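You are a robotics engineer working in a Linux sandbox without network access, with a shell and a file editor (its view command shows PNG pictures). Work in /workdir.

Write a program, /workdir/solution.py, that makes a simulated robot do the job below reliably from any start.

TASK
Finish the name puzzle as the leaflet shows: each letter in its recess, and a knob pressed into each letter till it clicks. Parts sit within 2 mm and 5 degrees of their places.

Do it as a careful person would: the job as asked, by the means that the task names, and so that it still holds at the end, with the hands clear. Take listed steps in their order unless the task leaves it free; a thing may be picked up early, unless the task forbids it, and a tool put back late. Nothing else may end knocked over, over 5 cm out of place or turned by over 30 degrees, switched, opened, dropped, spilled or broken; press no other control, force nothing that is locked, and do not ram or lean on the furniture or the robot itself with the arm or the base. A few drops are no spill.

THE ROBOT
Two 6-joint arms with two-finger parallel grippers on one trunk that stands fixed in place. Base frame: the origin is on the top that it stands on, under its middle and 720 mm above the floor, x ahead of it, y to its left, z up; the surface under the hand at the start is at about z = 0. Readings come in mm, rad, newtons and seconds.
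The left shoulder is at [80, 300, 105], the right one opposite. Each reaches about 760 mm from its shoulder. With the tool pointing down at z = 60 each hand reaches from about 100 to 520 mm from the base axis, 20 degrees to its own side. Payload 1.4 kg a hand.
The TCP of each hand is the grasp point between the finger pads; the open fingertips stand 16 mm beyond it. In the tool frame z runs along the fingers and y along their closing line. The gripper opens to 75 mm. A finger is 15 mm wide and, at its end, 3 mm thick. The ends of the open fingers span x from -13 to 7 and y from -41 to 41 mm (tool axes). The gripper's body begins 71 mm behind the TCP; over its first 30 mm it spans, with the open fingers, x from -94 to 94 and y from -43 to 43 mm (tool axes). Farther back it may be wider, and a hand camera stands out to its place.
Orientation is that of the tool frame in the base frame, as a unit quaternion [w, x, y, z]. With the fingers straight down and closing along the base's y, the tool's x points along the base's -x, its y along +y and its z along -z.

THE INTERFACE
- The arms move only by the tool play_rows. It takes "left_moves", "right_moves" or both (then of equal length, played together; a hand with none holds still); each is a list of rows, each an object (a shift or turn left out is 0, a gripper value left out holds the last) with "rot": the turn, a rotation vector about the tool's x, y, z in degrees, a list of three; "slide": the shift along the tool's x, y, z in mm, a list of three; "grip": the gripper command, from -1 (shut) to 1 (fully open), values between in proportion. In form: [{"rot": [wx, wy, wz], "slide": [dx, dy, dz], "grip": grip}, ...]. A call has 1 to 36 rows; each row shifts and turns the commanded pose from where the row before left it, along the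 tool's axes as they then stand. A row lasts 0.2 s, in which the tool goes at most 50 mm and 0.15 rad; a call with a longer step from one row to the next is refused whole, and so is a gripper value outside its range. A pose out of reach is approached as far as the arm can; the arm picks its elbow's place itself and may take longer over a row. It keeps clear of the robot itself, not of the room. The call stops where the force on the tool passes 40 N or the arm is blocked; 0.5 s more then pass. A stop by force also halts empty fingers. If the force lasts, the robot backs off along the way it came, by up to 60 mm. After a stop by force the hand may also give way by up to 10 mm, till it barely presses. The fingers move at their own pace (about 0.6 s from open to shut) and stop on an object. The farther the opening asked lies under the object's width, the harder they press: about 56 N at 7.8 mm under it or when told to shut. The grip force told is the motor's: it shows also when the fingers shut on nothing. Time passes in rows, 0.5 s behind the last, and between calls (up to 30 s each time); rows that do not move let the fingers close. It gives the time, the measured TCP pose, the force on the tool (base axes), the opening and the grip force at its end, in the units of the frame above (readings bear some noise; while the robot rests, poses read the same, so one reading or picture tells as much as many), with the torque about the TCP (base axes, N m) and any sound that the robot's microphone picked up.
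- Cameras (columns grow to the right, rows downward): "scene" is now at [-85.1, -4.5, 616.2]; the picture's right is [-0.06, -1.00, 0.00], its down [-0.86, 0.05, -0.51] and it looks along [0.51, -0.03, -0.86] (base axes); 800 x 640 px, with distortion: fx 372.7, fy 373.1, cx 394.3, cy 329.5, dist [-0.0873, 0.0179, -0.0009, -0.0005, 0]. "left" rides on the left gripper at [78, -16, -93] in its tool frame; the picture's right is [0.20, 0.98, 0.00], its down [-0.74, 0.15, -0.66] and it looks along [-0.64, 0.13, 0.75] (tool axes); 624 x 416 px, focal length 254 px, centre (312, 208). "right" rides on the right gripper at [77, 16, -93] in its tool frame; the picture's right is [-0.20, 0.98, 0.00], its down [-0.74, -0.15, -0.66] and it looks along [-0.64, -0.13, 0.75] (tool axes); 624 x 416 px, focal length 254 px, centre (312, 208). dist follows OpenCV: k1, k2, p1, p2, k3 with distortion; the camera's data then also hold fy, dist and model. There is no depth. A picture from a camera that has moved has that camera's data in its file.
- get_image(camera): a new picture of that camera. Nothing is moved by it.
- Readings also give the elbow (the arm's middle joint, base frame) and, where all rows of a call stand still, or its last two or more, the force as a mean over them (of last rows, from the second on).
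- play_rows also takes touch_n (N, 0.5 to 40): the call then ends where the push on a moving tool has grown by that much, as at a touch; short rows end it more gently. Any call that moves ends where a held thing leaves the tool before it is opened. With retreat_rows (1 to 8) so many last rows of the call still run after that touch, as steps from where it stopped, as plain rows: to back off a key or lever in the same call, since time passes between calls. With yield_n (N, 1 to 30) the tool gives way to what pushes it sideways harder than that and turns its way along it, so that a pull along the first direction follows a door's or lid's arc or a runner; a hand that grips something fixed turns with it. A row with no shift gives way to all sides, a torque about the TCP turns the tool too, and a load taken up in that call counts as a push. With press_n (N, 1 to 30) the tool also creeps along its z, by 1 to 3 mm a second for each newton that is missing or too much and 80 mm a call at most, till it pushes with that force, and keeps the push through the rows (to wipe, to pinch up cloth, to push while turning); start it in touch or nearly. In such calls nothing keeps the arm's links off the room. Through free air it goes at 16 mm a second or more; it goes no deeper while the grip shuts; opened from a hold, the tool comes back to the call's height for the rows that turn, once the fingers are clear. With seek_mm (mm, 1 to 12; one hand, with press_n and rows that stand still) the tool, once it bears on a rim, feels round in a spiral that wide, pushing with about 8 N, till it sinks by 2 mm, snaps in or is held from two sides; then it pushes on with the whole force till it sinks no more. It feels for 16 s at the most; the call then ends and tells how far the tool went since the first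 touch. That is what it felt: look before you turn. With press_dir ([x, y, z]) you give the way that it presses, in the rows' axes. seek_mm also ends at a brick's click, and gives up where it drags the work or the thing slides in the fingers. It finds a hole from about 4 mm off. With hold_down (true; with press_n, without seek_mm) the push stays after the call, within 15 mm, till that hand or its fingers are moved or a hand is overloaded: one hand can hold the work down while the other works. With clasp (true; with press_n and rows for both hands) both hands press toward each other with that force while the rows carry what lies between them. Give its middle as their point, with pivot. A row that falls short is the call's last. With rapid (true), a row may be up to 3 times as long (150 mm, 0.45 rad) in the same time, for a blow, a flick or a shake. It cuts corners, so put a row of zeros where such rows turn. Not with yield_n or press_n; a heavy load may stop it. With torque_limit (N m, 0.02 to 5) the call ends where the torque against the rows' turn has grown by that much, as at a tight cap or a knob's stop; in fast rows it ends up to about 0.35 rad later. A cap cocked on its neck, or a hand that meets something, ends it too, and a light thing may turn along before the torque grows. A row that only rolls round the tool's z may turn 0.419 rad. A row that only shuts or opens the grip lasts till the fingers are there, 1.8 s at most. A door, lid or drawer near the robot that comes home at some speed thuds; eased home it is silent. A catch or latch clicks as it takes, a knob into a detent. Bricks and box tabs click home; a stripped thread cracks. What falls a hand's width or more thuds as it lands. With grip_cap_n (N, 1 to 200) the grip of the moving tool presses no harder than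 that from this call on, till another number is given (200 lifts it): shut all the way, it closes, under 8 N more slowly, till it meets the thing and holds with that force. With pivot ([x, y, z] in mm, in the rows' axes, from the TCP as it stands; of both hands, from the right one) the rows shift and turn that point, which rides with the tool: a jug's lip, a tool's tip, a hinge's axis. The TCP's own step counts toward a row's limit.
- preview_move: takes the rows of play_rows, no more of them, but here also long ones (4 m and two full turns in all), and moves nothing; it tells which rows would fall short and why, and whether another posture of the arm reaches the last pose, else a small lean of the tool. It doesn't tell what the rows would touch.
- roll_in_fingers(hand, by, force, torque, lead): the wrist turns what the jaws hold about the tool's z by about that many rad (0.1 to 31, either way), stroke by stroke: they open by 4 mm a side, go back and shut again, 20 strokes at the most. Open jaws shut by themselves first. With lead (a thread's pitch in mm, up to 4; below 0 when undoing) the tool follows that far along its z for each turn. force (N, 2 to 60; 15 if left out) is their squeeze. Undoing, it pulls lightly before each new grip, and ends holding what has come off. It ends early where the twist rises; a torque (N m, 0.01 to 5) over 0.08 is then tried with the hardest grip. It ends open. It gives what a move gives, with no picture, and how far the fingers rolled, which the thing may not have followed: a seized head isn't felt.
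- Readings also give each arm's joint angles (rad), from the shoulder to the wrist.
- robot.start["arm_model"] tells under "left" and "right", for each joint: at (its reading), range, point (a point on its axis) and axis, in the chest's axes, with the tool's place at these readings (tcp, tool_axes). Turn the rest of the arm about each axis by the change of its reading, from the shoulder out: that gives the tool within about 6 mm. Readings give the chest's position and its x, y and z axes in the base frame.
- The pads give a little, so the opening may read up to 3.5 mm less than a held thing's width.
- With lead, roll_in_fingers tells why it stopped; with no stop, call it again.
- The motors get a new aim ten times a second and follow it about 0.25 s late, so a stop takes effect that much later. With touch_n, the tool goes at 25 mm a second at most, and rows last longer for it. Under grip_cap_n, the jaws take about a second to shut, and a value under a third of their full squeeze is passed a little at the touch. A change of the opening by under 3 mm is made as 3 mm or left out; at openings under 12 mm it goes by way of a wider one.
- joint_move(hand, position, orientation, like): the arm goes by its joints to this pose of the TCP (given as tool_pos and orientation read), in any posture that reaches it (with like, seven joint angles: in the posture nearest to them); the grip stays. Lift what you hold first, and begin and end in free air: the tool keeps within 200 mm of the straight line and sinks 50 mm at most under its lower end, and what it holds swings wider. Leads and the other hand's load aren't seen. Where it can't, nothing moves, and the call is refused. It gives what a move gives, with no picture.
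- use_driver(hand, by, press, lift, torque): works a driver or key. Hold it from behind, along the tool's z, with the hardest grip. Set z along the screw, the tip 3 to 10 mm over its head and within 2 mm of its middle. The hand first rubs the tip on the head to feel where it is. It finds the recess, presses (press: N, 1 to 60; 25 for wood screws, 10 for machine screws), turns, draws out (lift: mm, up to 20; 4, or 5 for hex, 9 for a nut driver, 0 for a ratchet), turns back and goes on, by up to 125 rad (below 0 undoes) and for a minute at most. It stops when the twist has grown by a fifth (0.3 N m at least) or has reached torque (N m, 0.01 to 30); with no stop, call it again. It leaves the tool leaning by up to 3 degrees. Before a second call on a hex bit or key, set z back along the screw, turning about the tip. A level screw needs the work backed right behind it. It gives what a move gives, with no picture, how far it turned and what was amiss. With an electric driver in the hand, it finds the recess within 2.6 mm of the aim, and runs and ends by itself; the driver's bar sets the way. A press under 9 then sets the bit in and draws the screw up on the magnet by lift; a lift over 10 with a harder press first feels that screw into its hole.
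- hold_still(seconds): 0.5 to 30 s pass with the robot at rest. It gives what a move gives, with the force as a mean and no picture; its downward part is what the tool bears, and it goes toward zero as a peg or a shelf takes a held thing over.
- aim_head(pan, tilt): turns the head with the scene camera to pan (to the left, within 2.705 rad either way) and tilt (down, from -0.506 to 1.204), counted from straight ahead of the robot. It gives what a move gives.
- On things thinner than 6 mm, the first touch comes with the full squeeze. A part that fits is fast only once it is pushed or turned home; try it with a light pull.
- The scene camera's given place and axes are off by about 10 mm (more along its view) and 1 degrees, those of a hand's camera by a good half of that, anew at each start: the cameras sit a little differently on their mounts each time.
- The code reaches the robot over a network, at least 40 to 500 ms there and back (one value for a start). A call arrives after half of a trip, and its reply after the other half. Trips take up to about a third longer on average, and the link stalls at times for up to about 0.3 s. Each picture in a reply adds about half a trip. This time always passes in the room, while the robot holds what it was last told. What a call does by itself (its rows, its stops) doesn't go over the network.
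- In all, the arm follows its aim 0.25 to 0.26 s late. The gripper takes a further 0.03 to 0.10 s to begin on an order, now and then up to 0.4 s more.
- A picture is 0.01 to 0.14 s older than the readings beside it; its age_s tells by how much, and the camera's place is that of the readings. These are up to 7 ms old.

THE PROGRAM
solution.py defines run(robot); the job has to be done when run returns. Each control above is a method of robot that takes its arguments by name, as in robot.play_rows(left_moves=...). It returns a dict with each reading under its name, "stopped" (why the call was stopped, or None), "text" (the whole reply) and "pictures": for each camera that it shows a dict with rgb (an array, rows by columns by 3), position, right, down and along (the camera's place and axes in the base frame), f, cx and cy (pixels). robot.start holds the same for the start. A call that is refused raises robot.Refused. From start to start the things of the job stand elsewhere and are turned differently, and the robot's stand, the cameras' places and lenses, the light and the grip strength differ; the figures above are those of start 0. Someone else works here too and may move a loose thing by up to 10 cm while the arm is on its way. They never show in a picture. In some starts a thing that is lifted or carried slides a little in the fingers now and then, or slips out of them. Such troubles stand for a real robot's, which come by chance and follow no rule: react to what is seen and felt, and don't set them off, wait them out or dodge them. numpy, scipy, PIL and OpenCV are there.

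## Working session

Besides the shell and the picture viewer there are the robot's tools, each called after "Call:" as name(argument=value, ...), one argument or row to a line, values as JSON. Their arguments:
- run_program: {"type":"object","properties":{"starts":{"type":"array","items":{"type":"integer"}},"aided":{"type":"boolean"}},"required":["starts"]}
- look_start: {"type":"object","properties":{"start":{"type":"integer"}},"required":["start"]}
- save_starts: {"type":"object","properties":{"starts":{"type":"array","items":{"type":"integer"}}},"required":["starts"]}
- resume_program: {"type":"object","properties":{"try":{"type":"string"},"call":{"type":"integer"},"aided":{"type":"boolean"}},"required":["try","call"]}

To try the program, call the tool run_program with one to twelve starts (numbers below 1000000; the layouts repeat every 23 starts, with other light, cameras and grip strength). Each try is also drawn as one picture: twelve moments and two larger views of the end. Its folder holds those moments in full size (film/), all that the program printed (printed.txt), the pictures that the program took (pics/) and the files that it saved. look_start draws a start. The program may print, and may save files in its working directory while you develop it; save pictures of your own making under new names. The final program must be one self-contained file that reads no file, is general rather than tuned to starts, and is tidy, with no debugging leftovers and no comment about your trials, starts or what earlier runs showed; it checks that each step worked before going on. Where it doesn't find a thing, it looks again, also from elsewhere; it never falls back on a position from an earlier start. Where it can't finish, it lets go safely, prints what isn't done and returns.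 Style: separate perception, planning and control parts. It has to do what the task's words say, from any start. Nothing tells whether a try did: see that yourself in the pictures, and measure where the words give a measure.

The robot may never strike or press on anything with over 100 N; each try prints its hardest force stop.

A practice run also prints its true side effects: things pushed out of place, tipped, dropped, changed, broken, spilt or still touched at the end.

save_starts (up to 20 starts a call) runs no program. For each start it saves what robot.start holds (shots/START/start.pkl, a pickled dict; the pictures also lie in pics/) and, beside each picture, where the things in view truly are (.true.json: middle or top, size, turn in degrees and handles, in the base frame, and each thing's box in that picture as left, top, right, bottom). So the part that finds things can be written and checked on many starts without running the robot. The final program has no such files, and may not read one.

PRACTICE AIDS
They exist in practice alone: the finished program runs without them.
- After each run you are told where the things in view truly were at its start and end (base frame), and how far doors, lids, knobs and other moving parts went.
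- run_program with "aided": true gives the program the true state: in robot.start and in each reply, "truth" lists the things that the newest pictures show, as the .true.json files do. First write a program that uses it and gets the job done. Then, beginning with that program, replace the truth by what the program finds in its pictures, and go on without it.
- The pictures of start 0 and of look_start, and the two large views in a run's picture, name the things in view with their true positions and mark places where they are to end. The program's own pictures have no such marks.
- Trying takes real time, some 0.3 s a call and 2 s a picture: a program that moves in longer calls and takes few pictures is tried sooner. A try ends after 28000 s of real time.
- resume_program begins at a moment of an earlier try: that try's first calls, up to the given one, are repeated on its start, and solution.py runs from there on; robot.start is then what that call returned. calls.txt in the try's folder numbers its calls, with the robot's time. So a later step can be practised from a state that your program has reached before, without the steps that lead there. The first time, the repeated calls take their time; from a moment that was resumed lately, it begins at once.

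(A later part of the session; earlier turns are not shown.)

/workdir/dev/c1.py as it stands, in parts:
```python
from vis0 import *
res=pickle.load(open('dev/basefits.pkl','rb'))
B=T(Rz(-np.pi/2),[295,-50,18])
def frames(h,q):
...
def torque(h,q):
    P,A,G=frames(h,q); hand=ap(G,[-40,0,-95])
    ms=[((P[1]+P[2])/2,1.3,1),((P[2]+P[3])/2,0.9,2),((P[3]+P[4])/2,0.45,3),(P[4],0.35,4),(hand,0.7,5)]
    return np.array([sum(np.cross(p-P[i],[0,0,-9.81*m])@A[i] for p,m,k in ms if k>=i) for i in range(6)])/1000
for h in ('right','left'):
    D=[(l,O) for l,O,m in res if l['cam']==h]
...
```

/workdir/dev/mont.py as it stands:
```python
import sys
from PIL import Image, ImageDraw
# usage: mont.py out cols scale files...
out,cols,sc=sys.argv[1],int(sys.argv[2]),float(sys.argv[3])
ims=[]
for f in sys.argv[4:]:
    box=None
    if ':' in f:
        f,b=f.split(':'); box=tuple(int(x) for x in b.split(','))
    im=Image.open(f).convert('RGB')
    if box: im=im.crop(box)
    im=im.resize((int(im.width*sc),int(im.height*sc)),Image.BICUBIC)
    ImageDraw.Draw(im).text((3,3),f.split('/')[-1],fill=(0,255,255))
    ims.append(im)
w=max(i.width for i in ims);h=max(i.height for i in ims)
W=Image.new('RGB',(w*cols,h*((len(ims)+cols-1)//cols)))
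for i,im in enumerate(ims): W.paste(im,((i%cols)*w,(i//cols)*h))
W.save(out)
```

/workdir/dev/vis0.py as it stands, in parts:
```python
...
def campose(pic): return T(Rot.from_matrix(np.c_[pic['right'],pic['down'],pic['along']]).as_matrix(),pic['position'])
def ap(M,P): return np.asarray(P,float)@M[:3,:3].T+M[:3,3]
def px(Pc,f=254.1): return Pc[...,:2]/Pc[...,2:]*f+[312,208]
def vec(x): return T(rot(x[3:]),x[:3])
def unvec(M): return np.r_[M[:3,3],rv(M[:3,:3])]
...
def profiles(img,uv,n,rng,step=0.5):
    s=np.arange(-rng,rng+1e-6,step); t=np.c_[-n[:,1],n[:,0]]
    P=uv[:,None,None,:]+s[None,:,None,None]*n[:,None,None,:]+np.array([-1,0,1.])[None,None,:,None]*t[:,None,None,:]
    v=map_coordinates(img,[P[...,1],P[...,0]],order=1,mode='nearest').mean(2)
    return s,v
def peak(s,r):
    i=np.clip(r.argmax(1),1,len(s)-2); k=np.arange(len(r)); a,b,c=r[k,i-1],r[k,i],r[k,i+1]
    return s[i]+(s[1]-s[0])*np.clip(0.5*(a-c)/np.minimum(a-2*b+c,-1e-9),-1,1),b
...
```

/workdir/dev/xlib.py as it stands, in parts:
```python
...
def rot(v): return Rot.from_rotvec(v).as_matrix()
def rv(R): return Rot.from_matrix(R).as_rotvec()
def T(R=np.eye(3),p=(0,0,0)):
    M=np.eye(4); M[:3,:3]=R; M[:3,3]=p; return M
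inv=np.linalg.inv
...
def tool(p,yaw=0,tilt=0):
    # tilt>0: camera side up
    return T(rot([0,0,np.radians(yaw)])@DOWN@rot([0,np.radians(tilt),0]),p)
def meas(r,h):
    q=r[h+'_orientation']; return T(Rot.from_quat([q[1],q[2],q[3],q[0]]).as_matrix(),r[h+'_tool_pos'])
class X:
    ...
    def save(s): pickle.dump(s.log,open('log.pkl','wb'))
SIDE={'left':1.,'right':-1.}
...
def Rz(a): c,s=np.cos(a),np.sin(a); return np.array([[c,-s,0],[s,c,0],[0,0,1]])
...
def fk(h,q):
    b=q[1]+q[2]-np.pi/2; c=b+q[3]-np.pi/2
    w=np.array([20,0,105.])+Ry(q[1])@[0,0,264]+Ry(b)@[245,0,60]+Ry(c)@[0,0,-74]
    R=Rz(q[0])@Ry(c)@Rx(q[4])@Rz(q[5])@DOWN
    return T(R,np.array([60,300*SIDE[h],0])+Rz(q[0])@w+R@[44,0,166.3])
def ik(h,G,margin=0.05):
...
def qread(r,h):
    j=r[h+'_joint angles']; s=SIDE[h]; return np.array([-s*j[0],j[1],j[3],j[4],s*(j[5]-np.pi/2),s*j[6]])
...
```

View /workdir/dev/m1.png

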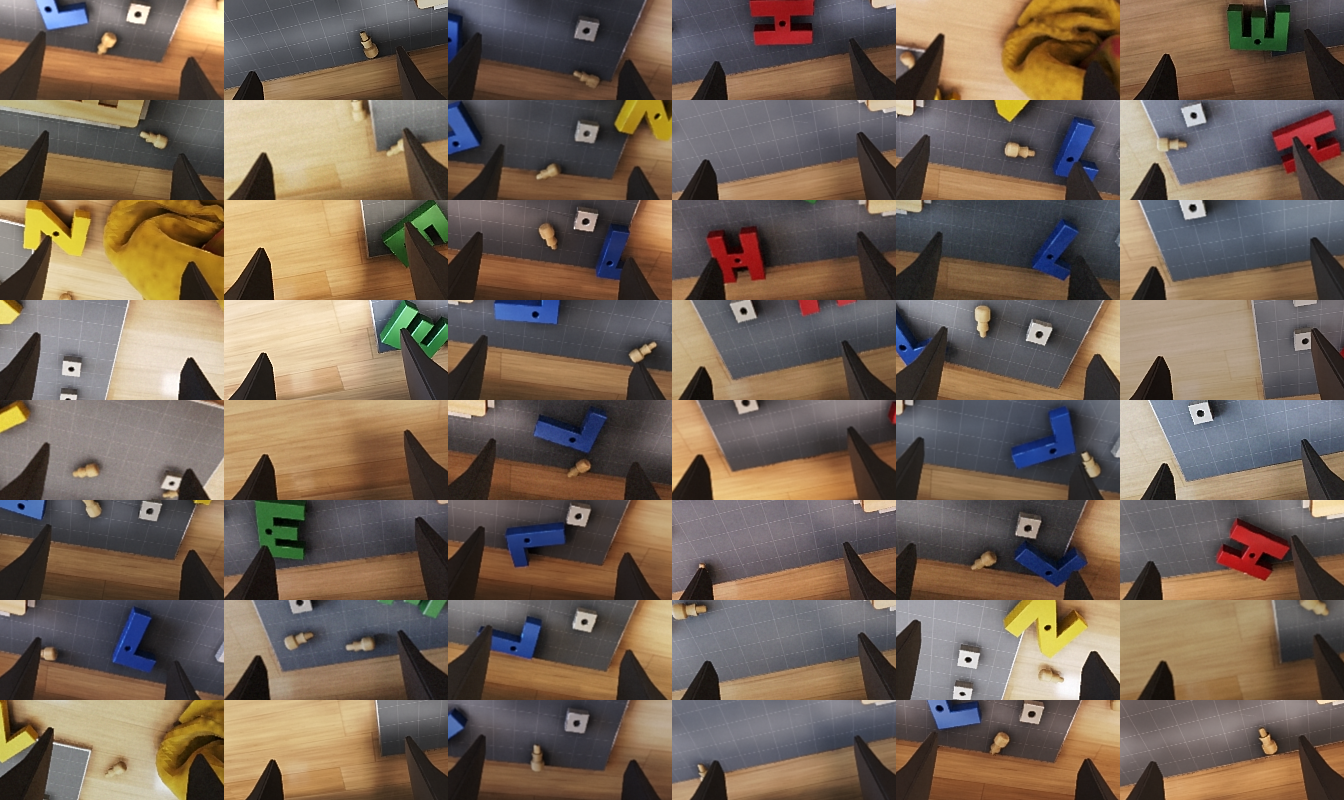

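```bash
cd /workdir; cat > dev/g3.py <<'E'
from vis0 import *
def axes(r,d,a): return Rot.from_matrix(np.c_[r,d,a]).as_matrix()
D=[]
for s in range(25):
    st=pickle.load(open(f'shots/{s}/start.pkl','rb'))
    for h in ('left','right'):
        p=st['pictures'][h]; D.append(dict(h=h,ims=[(p['rgb'],st[h+'_gripper_width'])],MT=inv(meas(st,h))@campose(p),s=s))
NOM={h:T(Rot.from_matrix([d['MT'][:3,:3] for d in D if d['h']==h]).mean().as_matrix(),np.mean([d['MT'][:3,3] for d in D if d['h']==h],0)) for h in SIDE}
for h in NOM: print(h,unvec(NOM[h])[:3],np.round(unvec(NOM[h])[3:],5).tolist(),np.std([unvec(d['MT']) for d in D if d['h']==h],0))
L=pickle.load(open('runs/007_start24/log.pkl','rb'))
D[49]['ims']+=[(l['pic']['rgb'],l['read']['right_gripper_width']) for l in L if l['tag'] in('open0.5','open0','open-0.5')]
# outer: tip,kink,up ; back: tip,kink,tail
V=np.array([[4,1.4,16],[4.5,6.2,-11.5],[5,19.5,-50],[4,0,16],[-8,0,11],[-60,2,-50]],float)
def segs(V,w):
    out=[]
    for s in (-1,1):
        P=V*[1,s,1]+[0,s*w/2,0]
        out+=[(P[0],P[1],np.linspace(.08,.92,10),s),(P[1],P[2],np.linspace(.08,.85,10),s),(P[4],P[5],np.linspace(.05,.6,10),-s)]
        if w>70 : out+=[(P[3],P[4],np.array([.35,.65]),-s)]
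        out+=[((P[0]+P[3])/2+[0,-.5,0],(P[0]+P[3])/2+[0,.5,0],np.array([.5,.5,.5]),0)]
    return out
def samples(V,w,M):
    uv=[];nn=[]
    for a,b,t,s in segs(V,w):
        p=px(ap(inv(M),a+t[:,None]*(b-a))); d=px(ap(inv(M),b))-px(ap(inv(M),a)); d/=np.linalg.norm(d); n=np.array([d[1],-d[0]])
        n=n*np.sign(n[0])*s if s else -n*np.sign(n[1])
        uv.append(p); nn.append(np.tile(n,(len(t),1)))
    return np.vstack(uv),np.vstack(nn)
def gray(rgb): return cv2.GaussianBlur(rgb.astype('f4').max(2),(0,0),0.8)
for d in D:
    g=np.log(cv2.GaussianBlur(gray(d['ims'][0][0]),(0,0),1.5)+15); gx=cv2.Sobel(g,cv2.CV_32F,1,0);gy=cv2.Sobel(g,cv2.CV_32F,0,1); best=(-1,)
    for dz in np.arange(-20,21,4):
      for dx in np.arange(-16,17,1.5):
        for dy in np.arange(-16,17,1.5):
            if dx==-16 and dy==-16: 
                uv,n=samples(V,75,NOM[d['h']]@T(p=[0,0,dz])); 
                Z=np.concatenate([ap(inv(NOM[d['h']]@T(p=[0,0,dz])),a+t[:,None]*(b-a))[:,2] for a,b,t,s in segs(V,75)])
            q=np.clip(np.round(uv-254.1*np.array([dx,dy])/Z[:,None]).astype(int),0,[623,415])
            v=np.clip(gx[q[:,1],q[:,0]]*n[:,0]+gy[q[:,1],q[:,0]]*n[:,1],-1,1).mean()
            if v>best[0]: best=(v,dx,dy,dz)
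    d['m']=np.r_[best[1:],0,0,0]; d['g']=[gray(i) for i,w in d['ims']]
from scipy.sparse import lil_matrix
for rng in (6,4,3,2,2):
    for d in D:
        d['obs']=[]
        for g,(im,w) in zip(d['g'],d['ims']):
            uv,n=samples(V,w,NOM[d['h']]@vec(d['m'])); s,v=profiles(g,uv,n,rng); o,st=peak(s,np.gradient(v,axis=1))
            d['obs'].append((uv+n*o[:,None],n,st>2,w))
    def res1(V,d,m):
        r=[((samples(V,w,NOM[d['h']]@vec(m))[0]-uv)*n).sum(1)*ok/0.3 for uv,n,ok,w in d['obs']]
        return np.concatenate(r)
    V0=V.copy()
    for it in range(3):
        N=18+6*len(D); H=np.zeros((N,N)); b=np.zeros(N); rr=[]
        for i,d in enumerate(D):
            r=res1(V,d,d['m']); wt=1/(1+(r/(rng*.6))**2); rr.append(r)
            J=np.array([(res1(V+1e-3*np.eye(18)[k].reshape(6,3),d,d['m'])-r)/1e-3 for k in range(18)]+[(res1(V,d,d['m']+1e-5*np.eye(6)[k])-r)/1e-5 for k in range(6)]).T
            ix=np.r_[np.arange(18),18+6*i+np.arange(6)]; H[np.ix_(ix,ix)]+=J.T@(J*wt[:,None]); b[ix]-=J.T@(r*wt)
            pw=1/np.array([6,6,6,.01,.01,.01])**2; H[ix[18:],ix[18:]]+=pw; b[ix[18:]]-=pw*d['m']
        pw=np.full((6,3),1/2.**2); pw[3,1]=pw[4,1]=1e4; H[np.arange(18),np.arange(18)]+=pw.ravel()
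        x=np.linalg.solve(H,b); V=V+x[:18].reshape(6,3)
        for i,d in enumerate(D): d['m']=d['m']+x[18+6*i:24+6*i]
    print(rng,np.median(np.abs(np.concatenate(rr)))*.3)
print(V); m=np.array([d['m'] for d in D]); m[:,3:]*=57.3; print(m.mean(0),m.std(0)); print(m[-2:],m[22:24])
ims=[]
for d in D[:12]:
    im=cv2.resize(d['ims'][0][0],None,fx=2,fy=2,interpolation=cv2.INTER_CUBIC); uv,n=samples(V,75,NOM[d['h']]@vec(d['m']))
    for u in uv: cv2.circle(im,tuple(((u+.25)*2).round().astype(int).tolist()),1,(255,0,0),-1)
    ims.append(im[260:560,340:940])
Image.fromarray(np.vstack([np.hstack(ims[i:i+3]) for i in range(0,9,3)])).save('dev/m1.png')
E
time python dev/g3.py
```

```text
left [ 77.5  -15.99 -93.35] [-0.59929, -0.48849, 1.30351] [0.31 0.32 0.15 0.   0.   0.  ]
right [ 77.35  16.11 -93.39] [-0.51492, -0.63224, 1.6893] [0.47 0.24 0.58 0.   0.   0.  ]
6 0.1232591016891651
4 0.10487945008823885
3 0.07833156602046674
2 0.07158135824418875
2 0.07064002984022938
[[  5.26   2.56  17.62]
 [  5.32   7.42  -9.88]
 [  5.65  25.4  -53.94]
 [  4.54   0.1   17.53]
 [ -6.75  -0.09  17.09]
 [-55.73   1.53 -39.5 ]]
[-0.   -0.21 -0.18  0.01  0.1   0.16] [3.46 3.12 6.93 0.34 0.35 0.29]
[[-0.14 -3.52 -2.98 -0.1  -0.02 -0.2 ]
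 [ 4.    2.72 -8.88 -0.06  0.03  0.09]] [[-7.48  1.43  6.25 -0.15  0.27  0.06]
 [-1.65  1.19  6.05  0.2  -0.06  0.28]]
real	0m24.858s
user	0m24.541s
sys	0m0.259s
```

View /workdir/dev/m1.png

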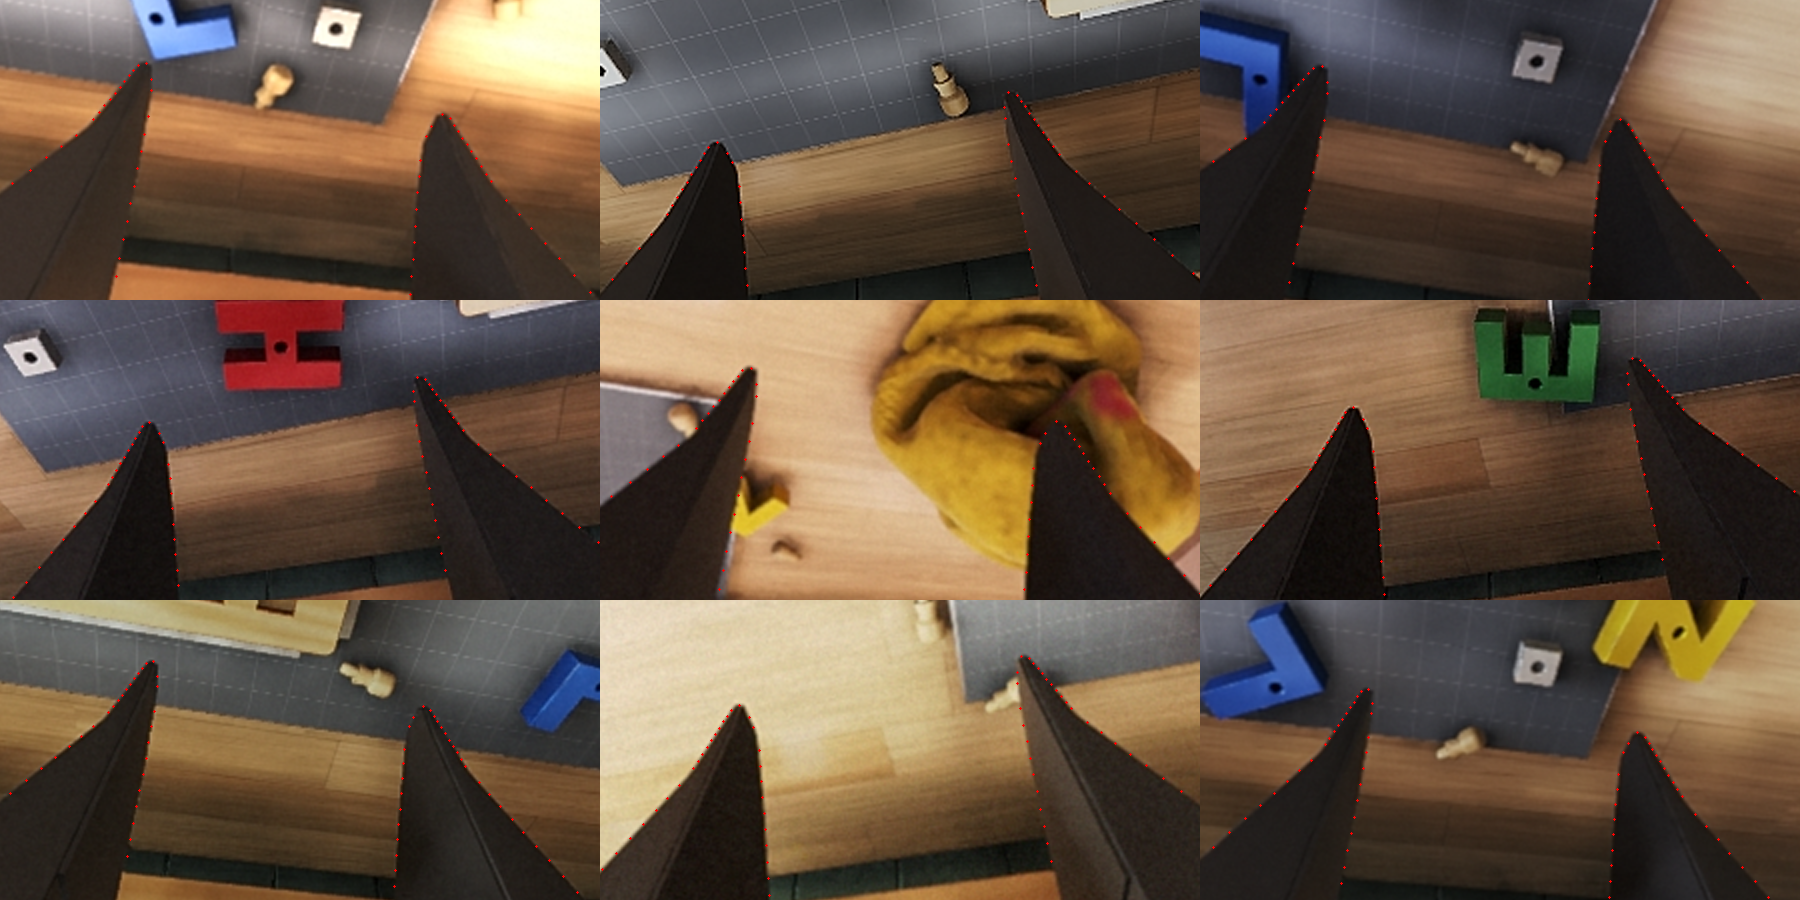

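```bash
cd /workdir; cat > dev/c2.py <<'E'
from vis0 import *
res=pickle.load(open('dev/basefits.pkl','rb'))
B=T(Rz(-np.pi/2),[295,-50,18])
exec(open('dev/c1.py').read().split("for h in ('right','left')")[0].split('B=T(Rz(-np.pi/2),[295,-50,18])')[1])
NOM={'left':T(rot([-0.59929,-0.48849,1.30351]),[77.5,-15.99,-93.35-1.5]),'right':T(rot([-0.51492,-0.63224,1.6893]),[77.35,16.11,-93.39-1.5])}
FM={'left':[-0.14,-3.52,-2.98,-0.1,-0.02,-0.2],'right':[4.,2.72,-8.88,-0.06,0.03,0.09]}
rs=np.random.default_rng(0)
for h in ('right','left'):
    D=[(l,O) for l,O,m in res if l['cam']==h]
    MTs=[inv(fk(h,qread(l['read'],h)))@campose(l['pic']) for l,O in D]; print(np.median([unvec(m) for m in MTs],0),np.std([unvec(m) for m in MTs],0))
    MT=vec(np.median([unvec(m) for m in MTs],0))
    m=np.array(FM[h]); m[3:]/=57.3; M0=NOM[h]@vec(m)
    Q=[ik(h,campose(l['pic'])@inv(MT),-1) for l,O in D]; TQ=[torque(h,q) for q in Q]
    LAG=[ik(h,l['cmd'][h],-1)-q for (l,O),q in zip(D,Q)]
    def resid(x):
        r=[]
        for (l,O),q,tq,lag in zip(D,Q,TQ,LAG):
            dq=x[6:12]+x[12:18]*tq+x[18:24]*(q-[0,.2,1.8,1.1,0,0])+x[24:30]*np.tanh(lag/0.004)+x[30:36]*np.tanh(tq/0.05)
            G=fk(h,q+dq)@vec(x[:6]); E=B@inv(O)@inv(M0)
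            r.append(np.r_[G[:3,3]-E[:3,3],np.degrees(rv(G[:3,:3]@E[:3,:3].T))*3])
        return np.array(r).ravel()
    r0=resid(np.zeros(36)); J=np.array([(resid(np.eye(36)[i]*1e-5)-r0)/1e-5 for i in range(36)]).T
    x=np.zeros(36); x[6:12]=np.linalg.lstsq(J[:,6:12],-r0,rcond=None)[0]; r1=resid(x); J=np.array([(resid(x+np.eye(36)[i]*1e-5)-r1)/1e-5 for i in range(36)]).T; r0=r1-J@x
    for name,sg in dict(off=[.01,.004,.04,0,0,0,0],tool=[3,.004,.04,0,0,0,0],sag=[.01,.004,.04,.006,0,0,0],gain=[.01,.004,.04,0,.012,0,0],toolgain=[3,.004,.04,0,.012,0,0],tgs=[3,.004,.04,.006,.012,0,0],tgsb=[3,.004,.04,.006,.012,.003,0],all=[3,.004,.04,.006,.012,.003,.003]).items():
        sg=np.r_[[sg[0]]*3,[sg[1]]*3,np.repeat(sg[2:],6)]
        def fit(ix):
            k=(ix[:,None]*6+np.arange(6)).ravel(); return sg*np.linalg.lstsq(np.r_[J[k]*sg/.7,np.eye(36)],np.r_[-r0[k]/.7,np.zeros(36)],rcond=None)[0]
        E=[]
        for t in range(60):
            p=rs.permutation(len(D)); x=fit(p[:7]); E.append((r0+J@x).reshape(-1,6)[p[7:]])
        x=fit(np.arange(len(D))); e=(r0+J@x).reshape(-1,6)
        print(h,name,'cv',np.sqrt((np.vstack(E)**2).mean(0))/[1,1,1,3,3,3],'fit',np.sqrt((e**2).mean(0))/[1,1,1,3,3,3],x[:3])
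    x[3:]*=57.3; print(x.reshape(6,6))
E
python dev/c2.py
```

```text
[ 77.59  16.24 -93.52  -0.51  -0.63   1.69] [0.32 0.42 0.28 0.   0.   0.  ]
right off cv [1.61 1.9  1.7  0.24 0.33 0.19] fit [1.48 1.78 1.54 0.2  0.29 0.17] [ 0.01  0.   -0.  ]
right tool cv [1.39 1.64 1.42 0.25 0.32 0.18] fit [0.97 1.34 1.27 0.21 0.28 0.17] [ 1.99  0.31 -6.24]
right sag cv [1.6  1.96 0.88 0.3  0.32 0.19] fit [1.45 1.81 0.73 0.26 0.27 0.17] [ 0.01  0.   -0.  ]
right gain cv [1.58 2.02 0.99 0.34 0.33 0.25] fit [1.38 1.68 0.76 0.26 0.26 0.18] [ 0.01  0.   -0.  ]
right toolgain cv [1.28 1.22 0.8  0.3  0.29 0.28] fit [0.84 0.84 0.57 0.24 0.27 0.24] [ 2.35  0.25 -4.03]
right tgs cv [1.17 1.29 0.79 0.31 0.31 0.28] fit [0.8  0.85 0.57 0.24 0.27 0.24] [ 2.36  0.25 -3.91]
right tgsb cv [1.13 1.21 0.76 0.32 0.31 0.23] fit [0.68 0.75 0.56 0.23 0.26 0.2 ] [ 2.21  0.31 -4.43]
right all cv [1.1  1.22 0.85 0.35 0.32 0.23] fit [0.68 0.75 0.56 0.23 0.26 0.2 ] [ 2.2   0.31 -4.43]
[[ 2.2   0.31 -4.43  0.13 -0.08  0.04]
 [ 0.6  -1.9   0.42 -1.48 -1.43 -3.73]
 [ 0.    0.19  0.14  0.25 -0.05 -0.  ]
 [ 0.64  0.38  0.81  0.42  0.12 -0.08]
 [-0.17 -0.03 -0.03 -0.08 -0.09 -0.01]
 [ 0.   -0.01  0.   -0.01 -0.01 -0.  ]]
[ 77.42 -16.27 -93.38  -0.6   -0.49   1.3 ] [0.22 0.48 0.31 0.   0.   0.  ]
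left off cv [2.37 2.17 1.34 0.29 0.18 0.22] fit [2.21 1.65 1.16 0.24 0.16 0.2 ] [ 0.01 -0.   -0.  ]
left tool cv [1.75 1.12 1.4  0.29 0.17 0.19] fit [1.31 0.82 1.19 0.24 0.15 0.18] [ 2.26 -1.66 -3.05]
left sag cv [2.32 2.18 1.18 0.23 0.18 0.22] fit [2.15 1.63 0.88 0.19 0.16 0.19] [ 0.01 -0.   -0.  ]
left gain cv [2.57 2.22 1.15 0.25 0.2  0.32] fit [2.07 1.58 0.93 0.19 0.13 0.22] [ 0.01 -0.   -0.  ]
left toolgain cv [1.5  1.01 1.34 0.24 0.17 0.23] fit [0.95 0.63 1.12 0.19 0.15 0.19] [ 2.93 -1.63 -1.54]
left tgs cv [1.57 0.93 1.35 0.25 0.17 0.24] fit [0.95 0.62 1.12 0.19 0.16 0.19] [ 2.91 -1.64 -1.4 ]
left tgsb cv [1.31 0.93 1.23 0.24 0.19 0.19] fit [0.68 0.54 0.88 0.17 0.14 0.15] [ 2.8  -1.52 -0.05]
left all cv [1.33 0.96 1.15 0.24 0.19 0.22] fit [0.67 0.54 0.87 0.17 0.15 0.15] [ 2.8  -1.54  0.03]
[[ 2.8  -1.54  0.03  0.01 -0.12  0.02]
 [ 2.02  0.    0.19  2.06 -0.19 -1.36]
 [ 0.    0.09 -0.12  0.02 -0.01  0.  ]
 [ 0.85  0.2  -0.01 -0.43 -0.05 -0.05]
 [-0.2  -0.12  0.06  0.04 -0.09 -0.05]
 [-0.    0.    0.    0.07  0.01  0.  ]]
```

```bash
cd /workdir; cat > dev/s1.py <<'E'
from vis0 import *
import json
nm={46:'H',52:'A',44:'Z',42:'E',40:'L'}; H0=dict(H=355,A=28,Z=53,E=125,L=218); R={k:[] for k in H0}; W=[]; S=[]; crops=[]
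for s in range(25):
    st=pickle.load(open(f'shots/{s}/start.pkl','rb'))
    for c in ('scene','left','right'):
        p=st['pictures'][c]; hsv=cv2.cvtColor(p['rgb'].astype('f4')/255,cv2.COLOR_RGB2HSV)
        for t in json.load(open(f'shots/{s}/pics/000_{c}.true.json'))['things']:
            l,tp,r,b=t['box']; x=hsv[tp:b,l:r].reshape(-1,3)
            if 'letter' in t['name'] and len(x)>500:
                k=nm[int(t['size'][0])]; dh=(x[:,0]-H0[k]+180)%360-180; m=(np.abs(dh)<(25 if k in 'HEL' else 14))&(x[:,1]>(.62 if k in 'AZ' else .4))&(x[:,2]>.15)
                if m.mean()>.15: R[k].append([np.median(dh[m])+H0[k],*np.median(x[m,1:],0)])
                else: print('few',s,c,k,m.mean())
                if k in 'AZ' and c!='scene': crops.append(cv2.resize(p['rgb'][max(tp-15,0):b+15,max(l-15,0):r+15],(120,120)))
            if 'shirt' in t['name'] and len(x)>2000:
                m=(x[:,1]>.7)&(x[:,2]>.3)
                if m.mean()>.1: S.append(np.median(x[m],0))
        if c!='scene':
            x=hsv[100:260,250:380].reshape(-1,3); m=(x[:,0]>12)&(x[:,0]<45)&(x[:,2]>.3)
            if m.sum()>2000: W.append([np.median(x[m,0]),*np.percentile(x[m,1],[50,90])])
for k in R: print(k,len(R[k]),np.percentile(R[k],[0,10,50,90,100],axis=0).T.round(2).tolist())
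print('wood',np.percentile(W,[0,10,50,90,100],axis=0).T.round(2).tolist()); print('shirt',np.percentile(S,[0,10,50,90,100],axis=0).T.round(2).tolist())
crops+=[np.zeros((120,120,3),'u1')]*(-len(crops)%12)
Image.fromarray(np.vstack([np.hstack(crops[i:i+12]) for i in range(0,len(crops),12)])).save('dev/m1.png')
E
python dev/s1.py; python dev/mont.py dev/m2.png 4 5 runs/006_start11/v/knob0.png:280,110,370,200 runs/006_start11/v/knob25.png:285,100,375,190 runs/006_start11/v/knob60.png:265,110,355,200 runs/006_start11/v/L0.png:385,55,475,145
```

```text
Traceback (most recent call last):
  File "/workdir/dev/s1.py", line 9, in <module>
    l,tp,r,b=t['box']; x=hsv[tp:b,l:r].reshape(-1,3)
             ~^^^^^^^
KeyError: 'box'
```

View /workdir/dev/m1.png

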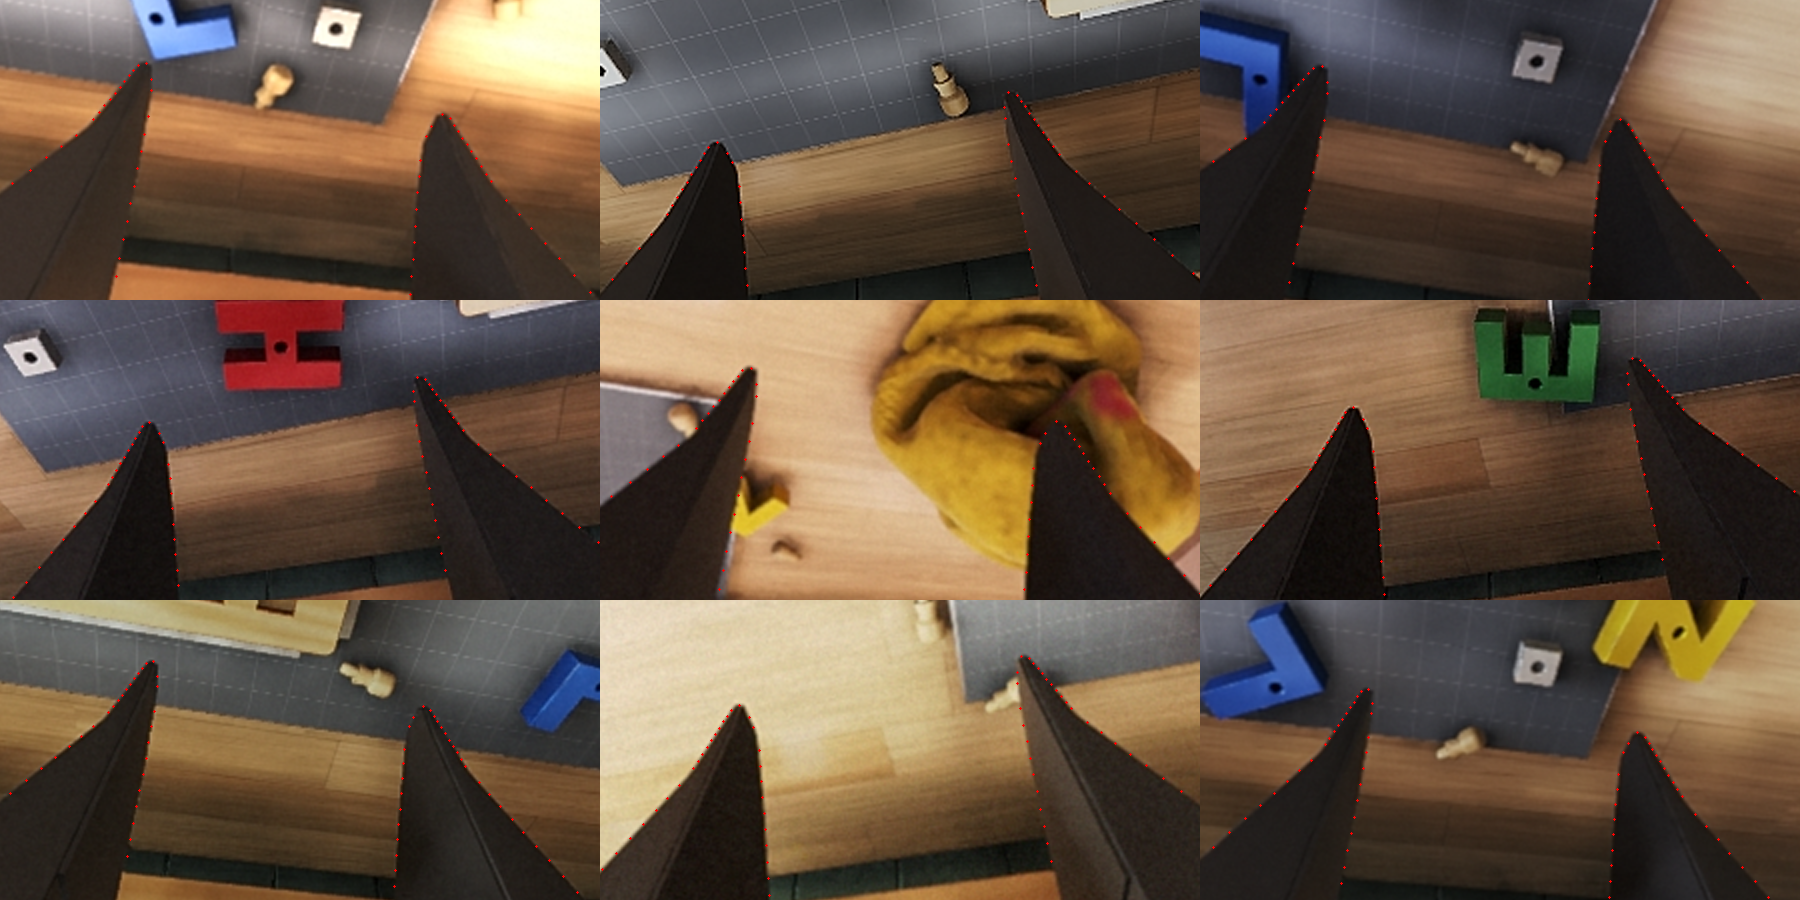

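View /workdir/dev/m2.png

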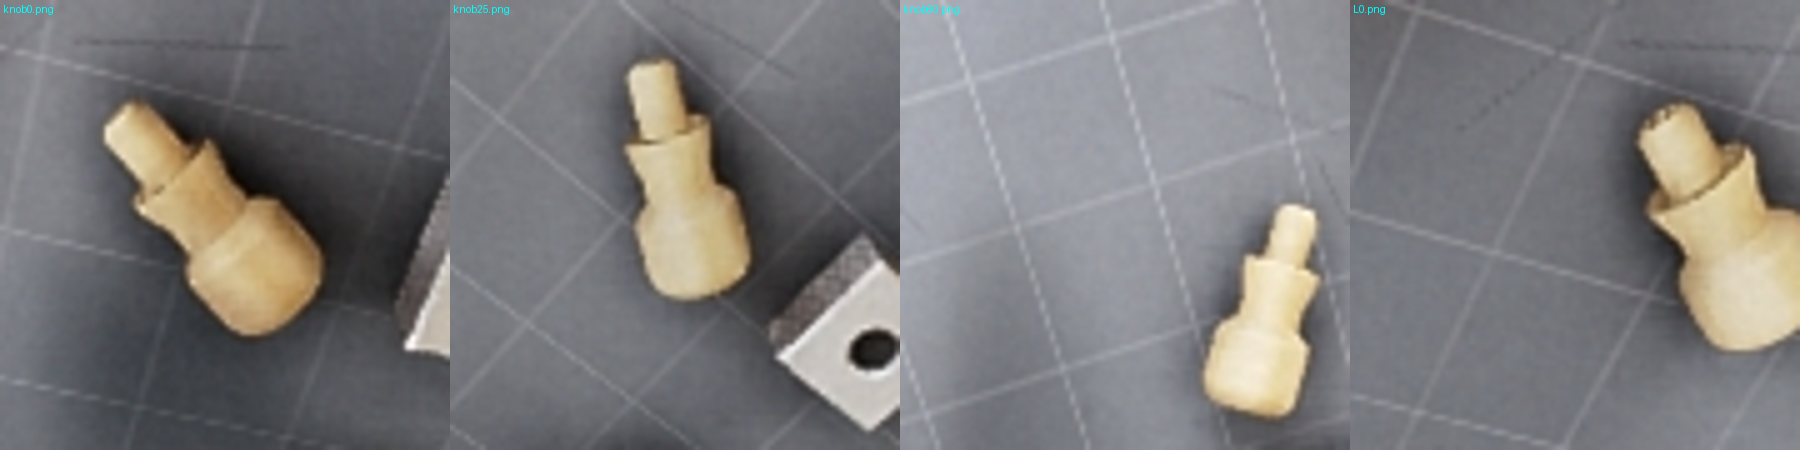

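```bash
cd /workdir; sed -i "s/l,tp,r,b=t\['box'\]/l,tp,r,b=t.get('box',(0,0,1,1))/" dev/s1.py; python dev/s1.py
```

```text
few 5 right A 0.05555555555555555
few 9 left Z 0.05587121212121212
few 11 scene E 0.06031746031746032
few 16 right E 0.049335548172757475
few 19 right H 0.14972527472527472
few 22 left Z 0.10772900763358778
H 42 [[350.87, 357.05, 358.7, 360.5, 361.75], [0.54, 0.68, 0.76, 0.82, 0.85], [0.33, 0.53, 0.67, 0.79, 0.96]]
A 26 [[17.27, 26.11, 30.69, 35.0, 36.31], [0.66, 0.69, 0.76, 0.81, 0.84], [0.49, 0.72, 0.82, 0.89, 1.0]]
Z 33 [[42.86, 46.89, 51.95, 54.26, 56.87], [0.66, 0.68, 0.75, 0.84, 0.87], [0.61, 0.71, 0.8, 0.88, 1.0]]
E 34 [[107.69, 114.2, 124.49, 133.55, 141.64], [0.41, 0.42, 0.48, 0.55, 0.59], [0.21, 0.37, 0.57, 0.67, 0.71]]
L 47 [[219.16, 220.93, 223.71, 225.85, 227.27], [0.49, 0.64, 0.71, 0.77, 0.78], [0.31, 0.34, 0.49, 0.64, 0.82]]
wood [[20.0, 24.14, 29.24, 34.84, 42.69], [0.1, 0.3, 0.5, 0.58, 0.63], [0.41, 0.48, 0.57, 0.64, 0.85]]
shirt [[35.64, 38.3, 42.35, 49.03, 50.36], [0.73, 0.74, 0.78, 0.82, 0.83], [0.5, 0.6, 0.69, 0.76, 0.83]]
```

View /workdir/dev/m1.png

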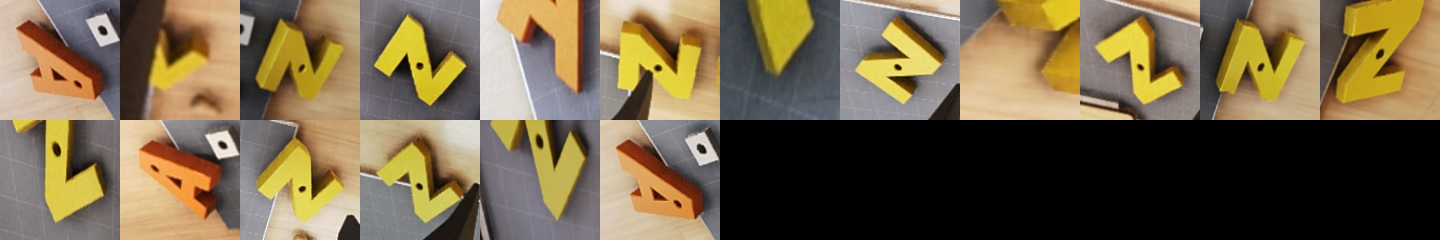

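```bash
mkdir -p /workdir/dev/src; cd /workdir/dev/src
cat > 10_geometry.py <<'E'
"""Finish the name puzzle: each letter into its recess, then a knob into each letter.

Lengths are in mm and angles in rad.  A pose is a 4 x 4 matrix, in the robot's base frame
unless something else is said; most helpers also take stacks of poses.

The file has five parts: geometry and models, perception, planning, control, and the job.
"""
import itertools
from dataclasses import dataclass

import cv2
import numpy as np
from scipy.ndimage import map_coordinates
from scipy.optimize import least_squares
from scipy.spatial.transform import Rotation

# ======================================================================================
# Geometry
# ======================================================================================

X, Y, Z = np.eye(3)
DEG = np.pi / 180
invert = np.linalg.inv


def length(vectors):
    return np.linalg.norm(vectors, axis=-1)


def unit(vectors):
    return vectors / np.maximum(length(vectors), 1e-12)[..., None]


def shift(offset):
    """The pose that only shifts."""
    offset = np.asarray(offset, float)
    result = np.tile(np.eye(4), offset.shape[:-1] + (1, 1))
    result[..., :3, 3] = offset
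    return result


def turn(axis, angle):
    """The pose that only turns about a unit axis."""
    cross = np.zeros((4, 4))
    cross[:3, :3] = np.cross(np.eye(3), axis)
    angle = np.asarray(angle, float)[..., None, None]
    return np.eye(4) + np.sin(angle) * cross + (1 - np.cos(angle)) * (cross @ cross)


def twist(vector):
    """The pose of a shift and a rotation vector."""
    vector = np.asarray(vector, float)
    return shift(vector[:3]) @ turn(unit(vector[3:]), length(vector[3:]))


def untwist(pose):
    """The shift and the rotation vector of a pose."""
    return np.concatenate([pose[..., :3, 3], Rotation.from_matrix(pose[..., :3, :3]).as_rotvec()], axis=-1)


def carry(pose, points):
    """Points given in a pose's frame, in the frame around it."""
    points = np.asarray(points, float)
    if pose.ndim == 2:
        return points @ pose[:3, :3].T + pose[:3, 3]
    if points.ndim == 1:
        return pose[..., :3, :3] @ points + pose[..., :3, 3]
    return points @ np.swapaxes(pose[..., :3, :3], -1, -2) + pose[..., None, :3, 3]


def place(pose):
    return pose[..., :3, 3]


def heading(pose):
    return np.arctan2(pose[..., 1, 0], pose[..., 0, 0])


def raised(pose, height):
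    return shift(height * Z) @ pose


def at_height(points, z):
    """Points of a plane, given a third coordinate."""
    points = np.asarray(points, float)
    return np.concatenate([points[..., :2], np.broadcast_to(z, points.shape[:-1])[..., None]], axis=-1)


def between(start, end, shares):
    """Poses on the straight way from one pose to another."""
    step = untwist(invert(start) @ end)
    return start @ shift(np.multiply.outer(shares, step[:3])) @ turn(unit(step[3:]), np.multiply(shares, length(step[3:])))


def rectangle(left, right, near, far):
    return np.array([(left, near), (right, near), (right, far), (left, far)], float)


def circle(count):
    angles = np.arange(count) * 2 * np.pi / count
    return np.stack([np.cos(angles), np.sin(angles)], axis=1)


def sides(polygon):
    """Directions, outward normals and lengths of an anticlockwise polygon's sides."""
    steps = np.roll(polygon, -1, axis=0) - polygon
    along = unit(steps)
    return along, along[:, ::-1] * [1, -1], length(steps)


def grown(polygon, margin):
    normals = sides(polygon)[1]
    before = np.roll(normals, 1, axis=0)
    return polygon + margin * (normals + before) / (1 + (normals * before).sum(1))[:, None]


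def along_sides(polygon, spacing, from_corner):
    """Points along a polygon, off its corners, with their sides' directions and normals."""
    rows = []
    for corner, along, normal, size in zip(polygon, *sides(polygon)):
        count = max(1, int((size - 2 * from_corner) / spacing) + 1)
        for distance in size / 2 + spacing * (np.arange(count) - (count - 1) / 2):
            rows.append((corner + distance * along, along, normal))
    return np.moveaxis(np.array(rows), 1, 0)


def depth_in(polygon, points):
    """How far points lie inside a polygon; below zero outside."""
    outline = polygon.astype(np.float32)
    return np.array([cv2.pointPolygonTest(outline, (float(p[0]), float(p[1])), True) for p in points])


E
cat > 20_models.py <<'E'
# ======================================================================================
# Models: the robot
# ======================================================================================

HANDS = ("left", "right")
SIDE = {"left": 1.0, "right": -1.0}
FINGERS_DOWN = np.diag([-1.0, 1.0, -1.0, 1.0])
FULL_OPENING = 75.0

# Joints: yaw, shoulder, elbow, wrist pitch, wrist side, roll.
JOINT_LOW = np.array([-2.5, -1.536, 0.035, -1.536, -1.536, -2.059])
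JOINT_HIGH = np.array([2.5, 2.059, 3.054, 1.536, 1.536, 2.059])
SHOULDER = np.array([20.0, 0.0, 105.0])
UPPER_ARM = 264.0
FOREARM = np.array([245.0, 0.0, 60.0])
WRIST_LINK = 74.0
WRIST_TO_TCP = np.array([44.0, 0.0, 166.3])

# A finger in the tool frame, with y counted outward from its pad.
FINGER_OUTER_EDGE = np.array([(7.26, 2.56, 16.12), (7.32, 7.42, -11.38), (7.65, 25.4, -55.44)])
FINGER_PAD_EDGE = np.array([(6.54, 0.1, 16.03), (-4.75, -0.09, 15.59), (-53.73, 1.53, -41.0)])
FINGER_BALLS = np.array(
    [(x, 1.3, 14.7, 1.3) for x in (5.6, 1.0, -3.8)]
    + [(x, y, z, y) for xs, y, z in (((5, -2, -8), 1.9, 10), ((4.5, -4, -12), 2.5, 4), ((4, -7, -18), 3.3, -4),
                                     ((3, -11, -26), 4.5, -14), ((0, -18, -36), 7.5, -28), ((-3, -30, -58), 11, -44),
                                     ((-5, -45, -84), 13, -60)) for x in xs])


def arm_foot(hand):
    return np.array([60.0, 300.0 * SIDE[hand], 0.0])


def link_poses(hand, joints):
    """Poses of the upper arm, the forearm, the wrist and the tool."""
    yaw, shoulder, elbow, pitch, side, roll = np.moveaxis(joints, -1, 0)
    upper = shift(arm_foot(hand)) @ turn(Z, yaw) @ shift(SHOULDER) @ turn(Y, shoulder)
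    fore = upper @ shift(UPPER_ARM * Z) @ turn(Y, elbow - np.pi / 2)
    wrist = fore @ shift(FOREARM) @ turn(Y, pitch - np.pi / 2) @ shift(-WRIST_LINK * Z)
    return upper, fore, wrist, wrist @ turn(X, side) @ turn(Z, roll) @ FINGERS_DOWN @ shift(WRIST_TO_TCP)


def tool_pose(hand, joints):
    return link_poses(hand, joints)[3]


def solve_joints(hand, tool):
    """Joint angles for a tool pose, whatever the joints' ranges; NaN beyond the arm's length."""
    x, y, z = np.moveaxis(carry(tool, -WRIST_TO_TCP) - arm_foot(hand), -1, 0)
    yaw = np.arctan2(y, x)
    rest = turn(Z, -yaw) @ tool @ FINGERS_DOWN
    side = -np.arcsin(np.clip(rest[..., 1, 2], -1, 1))
    lean = np.arctan2(rest[..., 0, 2], rest[..., 2, 2])
    roll = np.arctan2(rest[..., 1, 0], rest[..., 1, 1])
    out = np.hypot(x, y) - SHOULDER[0] + WRIST_LINK * np.sin(lean)
    up = z - SHOULDER[2] + WRIST_LINK * np.cos(lean)
    span = np.hypot(out, up)
    cosine = (UPPER_ARM ** 2 + span ** 2 - length(FOREARM) ** 2) / (2 * UPPER_ARM * span)
    shoulder = np.arctan2(out, up) - np.arccos(np.where(np.abs(cosine) < 0.99, cosine, np.nan))
    slope = np.arctan2(FOREARM[2], FOREARM[0]) - np.arctan2(up - UPPER_ARM * np.cos(shoulder),
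                                                            out - UPPER_ARM * np.sin(shoulder))
    return np.stack([yaw, shoulder, slope - shoulder + np.pi / 2, lean - slope + np.pi / 2, side, roll], axis=-1)


def joint_room(joints):
    """The least angle left to the end of a joint's range."""
    return np.nan_to_num(np.minimum(joints - JOINT_LOW, JOINT_HIGH - joints).min(axis=-1), nan=-1.0)


def finger_points(points, side, opening):
    """Points of the finger on one side, in the tool frame."""
    return points[:, :3] * [1, side, 1] + side * opening / 2 * Y


def finger_balls(opening):
    """Balls (x, y, z, radius) that cover both fingers, in the tool frame."""
    return np.vstack([np.c_[finger_points(FINGER_BALLS, side, opening), FINGER_BALLS[:, 3]] for side in (-1, 1)])


def body_balls(hand):
    """Balls that cover the gripper's body and its camera, in the tool frame."""
    side = SIDE[hand]
    return np.array([(x, y, -79, 11) for x in (0, -44, -84) for y in (-35, 0, 35)]
                    + [(-44, 0, z, 32) for z in (-105, -135, -166)]
                    + [(-78, 0, -100, 16), (84, -16 * side, -102, 24), (45, -8 * side, -112, 9), (15, 0, -116, 9)], float)


WRIST_BALLS = np.array([(0, 0, WRIST_LINK, 42), (52, 0, 0, 42), (62, 0, 15, 40)], float)
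FOREARM_BALLS = np.array([(0, 0, 0, 55), (80, 0, 30, 45), (165, 0, 45, 42)], float)

# ======================================================================================
# Models: the puzzle and its work place
# ======================================================================================

# A letter's frame lies in the middle of its underside, x along the name and y up the letter.
NAME = "HAZEL"
OUTLINES = {name: np.array(points, float) for name, points in {
    "H": [(-23, -28), (-8.5, -28), (-8.5, -7.25), (8.5, -7.25), (8.5, -28), (23, -28), (23, 28), (8.5, 28),
          (8.5, 7.25), (-8.5, 7.25), (-8.5, 28), (-23, 28)],
    "A": [(-26, -28), (-11, -28), (-7.7, -17), (7.7, -17), (11, -28), (26, -28), (9, 28), (-9, 28)],
    "Z": [(-22, -28), (22, -28), (22, -14.5), (-2.8, -14.5), (22, 15.3), (22, 28), (-22, 28), (-22, 14.5),
          (2.8, 14.5), (-22, -15.3)],
    "E": [(-21, -28), (21, -28), (21, -15.5), (-6.5, -15.5), (-6.5, -6.25), (15, -6.25), (15, 6.25), (-6.5, 6.25),
          (-6.5, 15.5), (21, 15.5), (21, 28), (-21, 28)],
    "L": [(-20, -28), (20, -28), (20, -13.5), (-4.5, -13.5), (-4.5, 28), (-20, 28)]}.items()}
HOLES = {"H": (0.0, 0.0), "A": (0.0, 16.0), "Z": (0.0, 0.0), "E": (-12.0, 0.0), "L": (-12.0, -7.0)}
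LETTER_THICKNESS = 15.0
# Range of hue, and the saturations from which a colour begins to count and counts fully.
COLOURS = {"H": (338, 372, 0.35, 0.55), "A": (12, 39, 0.55, 0.72), "Z": (40, 66, 0.45, 0.65),
           "E": (85, 165, 0.18, 0.34), "L": (205, 242, 0.38, 0.55)}

# The base's frame lies in the middle of its top, with its axes like those of a seated letter.
RECESS_PLACES = {"H": -130.0, "A": -62.0, "Z": 5.0, "E": 70.0, "L": 133.0}
RECESS_DEPTH = 4.5
RECESS_RIM = 1.35
RECESS_CHAMFER = 0.55
BASE_TOP = 18.0
BASE_OUTLINE = rectangle(-175, 175, -46, 46)
BOARD_TOP = 6.0
BOARD_OUTLINE = rectangle(-420, 420, -140, 100)
STOP_TOP = 16.0
STOPS_OUTLINE = rectangle(-181, 181, -52, 52)
STAND_PLACES = np.array([(-375, -40), (-375, 0), (-375, 40), (375, -20), (375, 20)], float)
STAND_OUTLINE = rectangle(-8, 8, -8, 8)
# A higher table overhangs the board; the leaflet leans back on it.
SHELF_FRONT = 90.0
SHELF_UNDERSIDE, SHELF_TOP = 105.0, 140.0
LEAFLET_FOOT, LEAFLET_LEAN = 105.0, 36 * DEG

# A knob's frame lies in the middle of its head, with z toward the peg.  Profile: (z, radius).
KNOB_PROFILE = np.array([(-6.5, 4.0), (-5.5, 5.5), (-3.5, 6.5), (3.0, 6.5), (4.5, 6.2), (6.0, 4.6), (7.5, 4.2),
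                         (12.5, 5.2), (13.5, 5.2), (13.5, 3.0), (20.6, 3.0), (21.5, 2.2)])
HEAD_RADIUS = 6.5
KNOB_SHOULDER = 13.5
KNOB_TIP = 21.5
KNOB_DROOP = 7 * DEG


def seat_pose(base, name):
    """The pose of a letter that lies in its recess."""
    return base @ shift([RECESS_PLACES[name], 0, -RECESS_DEPTH])


def lying_knob(head, direction, droop=KNOB_DROOP):
    """The pose of a knob whose peg points in a direction of the table and droops."""
    return shift(head) @ turn(Z, direction) @ turn(Y, np.pi / 2 + np.asarray(droop))


@dataclass(eq=False)
class Part:
    """A letter, under its name, or a knob."""
    name: str
    pose: np.ndarray
    done: bool = False

    @property
    def is_knob(self):
        return self.name == "knob"

    def shell(self):
        """Points that span the part, in its own frame."""
        if self.is_knob:
            return np.vstack([at_height(circle(12) * radius, z) for z, radius in KNOB_PROFILE])
        return np.vstack([at_height(OUTLINES[self.name], z) for z in (0, LETTER_THICKNESS)])

    def balls(self):
        """Balls that cover the part, in its own frame."""
        if self.is_knob:
            return np.array([(0, 0, 0, 6.5), (0, 0, 10.5, 5), (0, 0, 18.5, 3)], float)
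        points = along_sides(grown(OUTLINES[self.name], -2), 10, 0)[0]
        return np.c_[at_height(points, 2.0), np.full(len(points), 2.0)]


class Workplace:
    """What is known of the table: the base, the parts, and other things that lie about."""

    def __init__(self, base):
        self.base = base
        self.letters = {}
        self.knobs = []
        self.clutter = []

    @property
    def parts(self):
        return list(self.letters.values()) + self.knobs

    def on_table(self, outline):
        """An outline of the base's frame in the table's coordinates."""
        return carry(self.base, at_height(outline, 0))[..., :2]

    def floor(self, points, margin=0.0):
        """The height of what lies under points: the table, the board or the base."""
        local = carry(invert(self.base), at_height(points, BASE_TOP))[..., :2]

        def over(outline):
            return np.all((local > outline[0] - margin) & (local < outline[2] + margin), axis=-1)
        return np.where(over(BASE_OUTLINE), BASE_TOP, np.where(over(BOARD_OUTLINE), BOARD_TOP, 0.0))

    def in_work_area(self, points):
        local = carry(invert(self.base), points)
        return (np.abs(local[..., 0]) < 580) & (local[..., 1] > -230) & (local[..., 1] < 190)


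E
```

```text
(no output)
```

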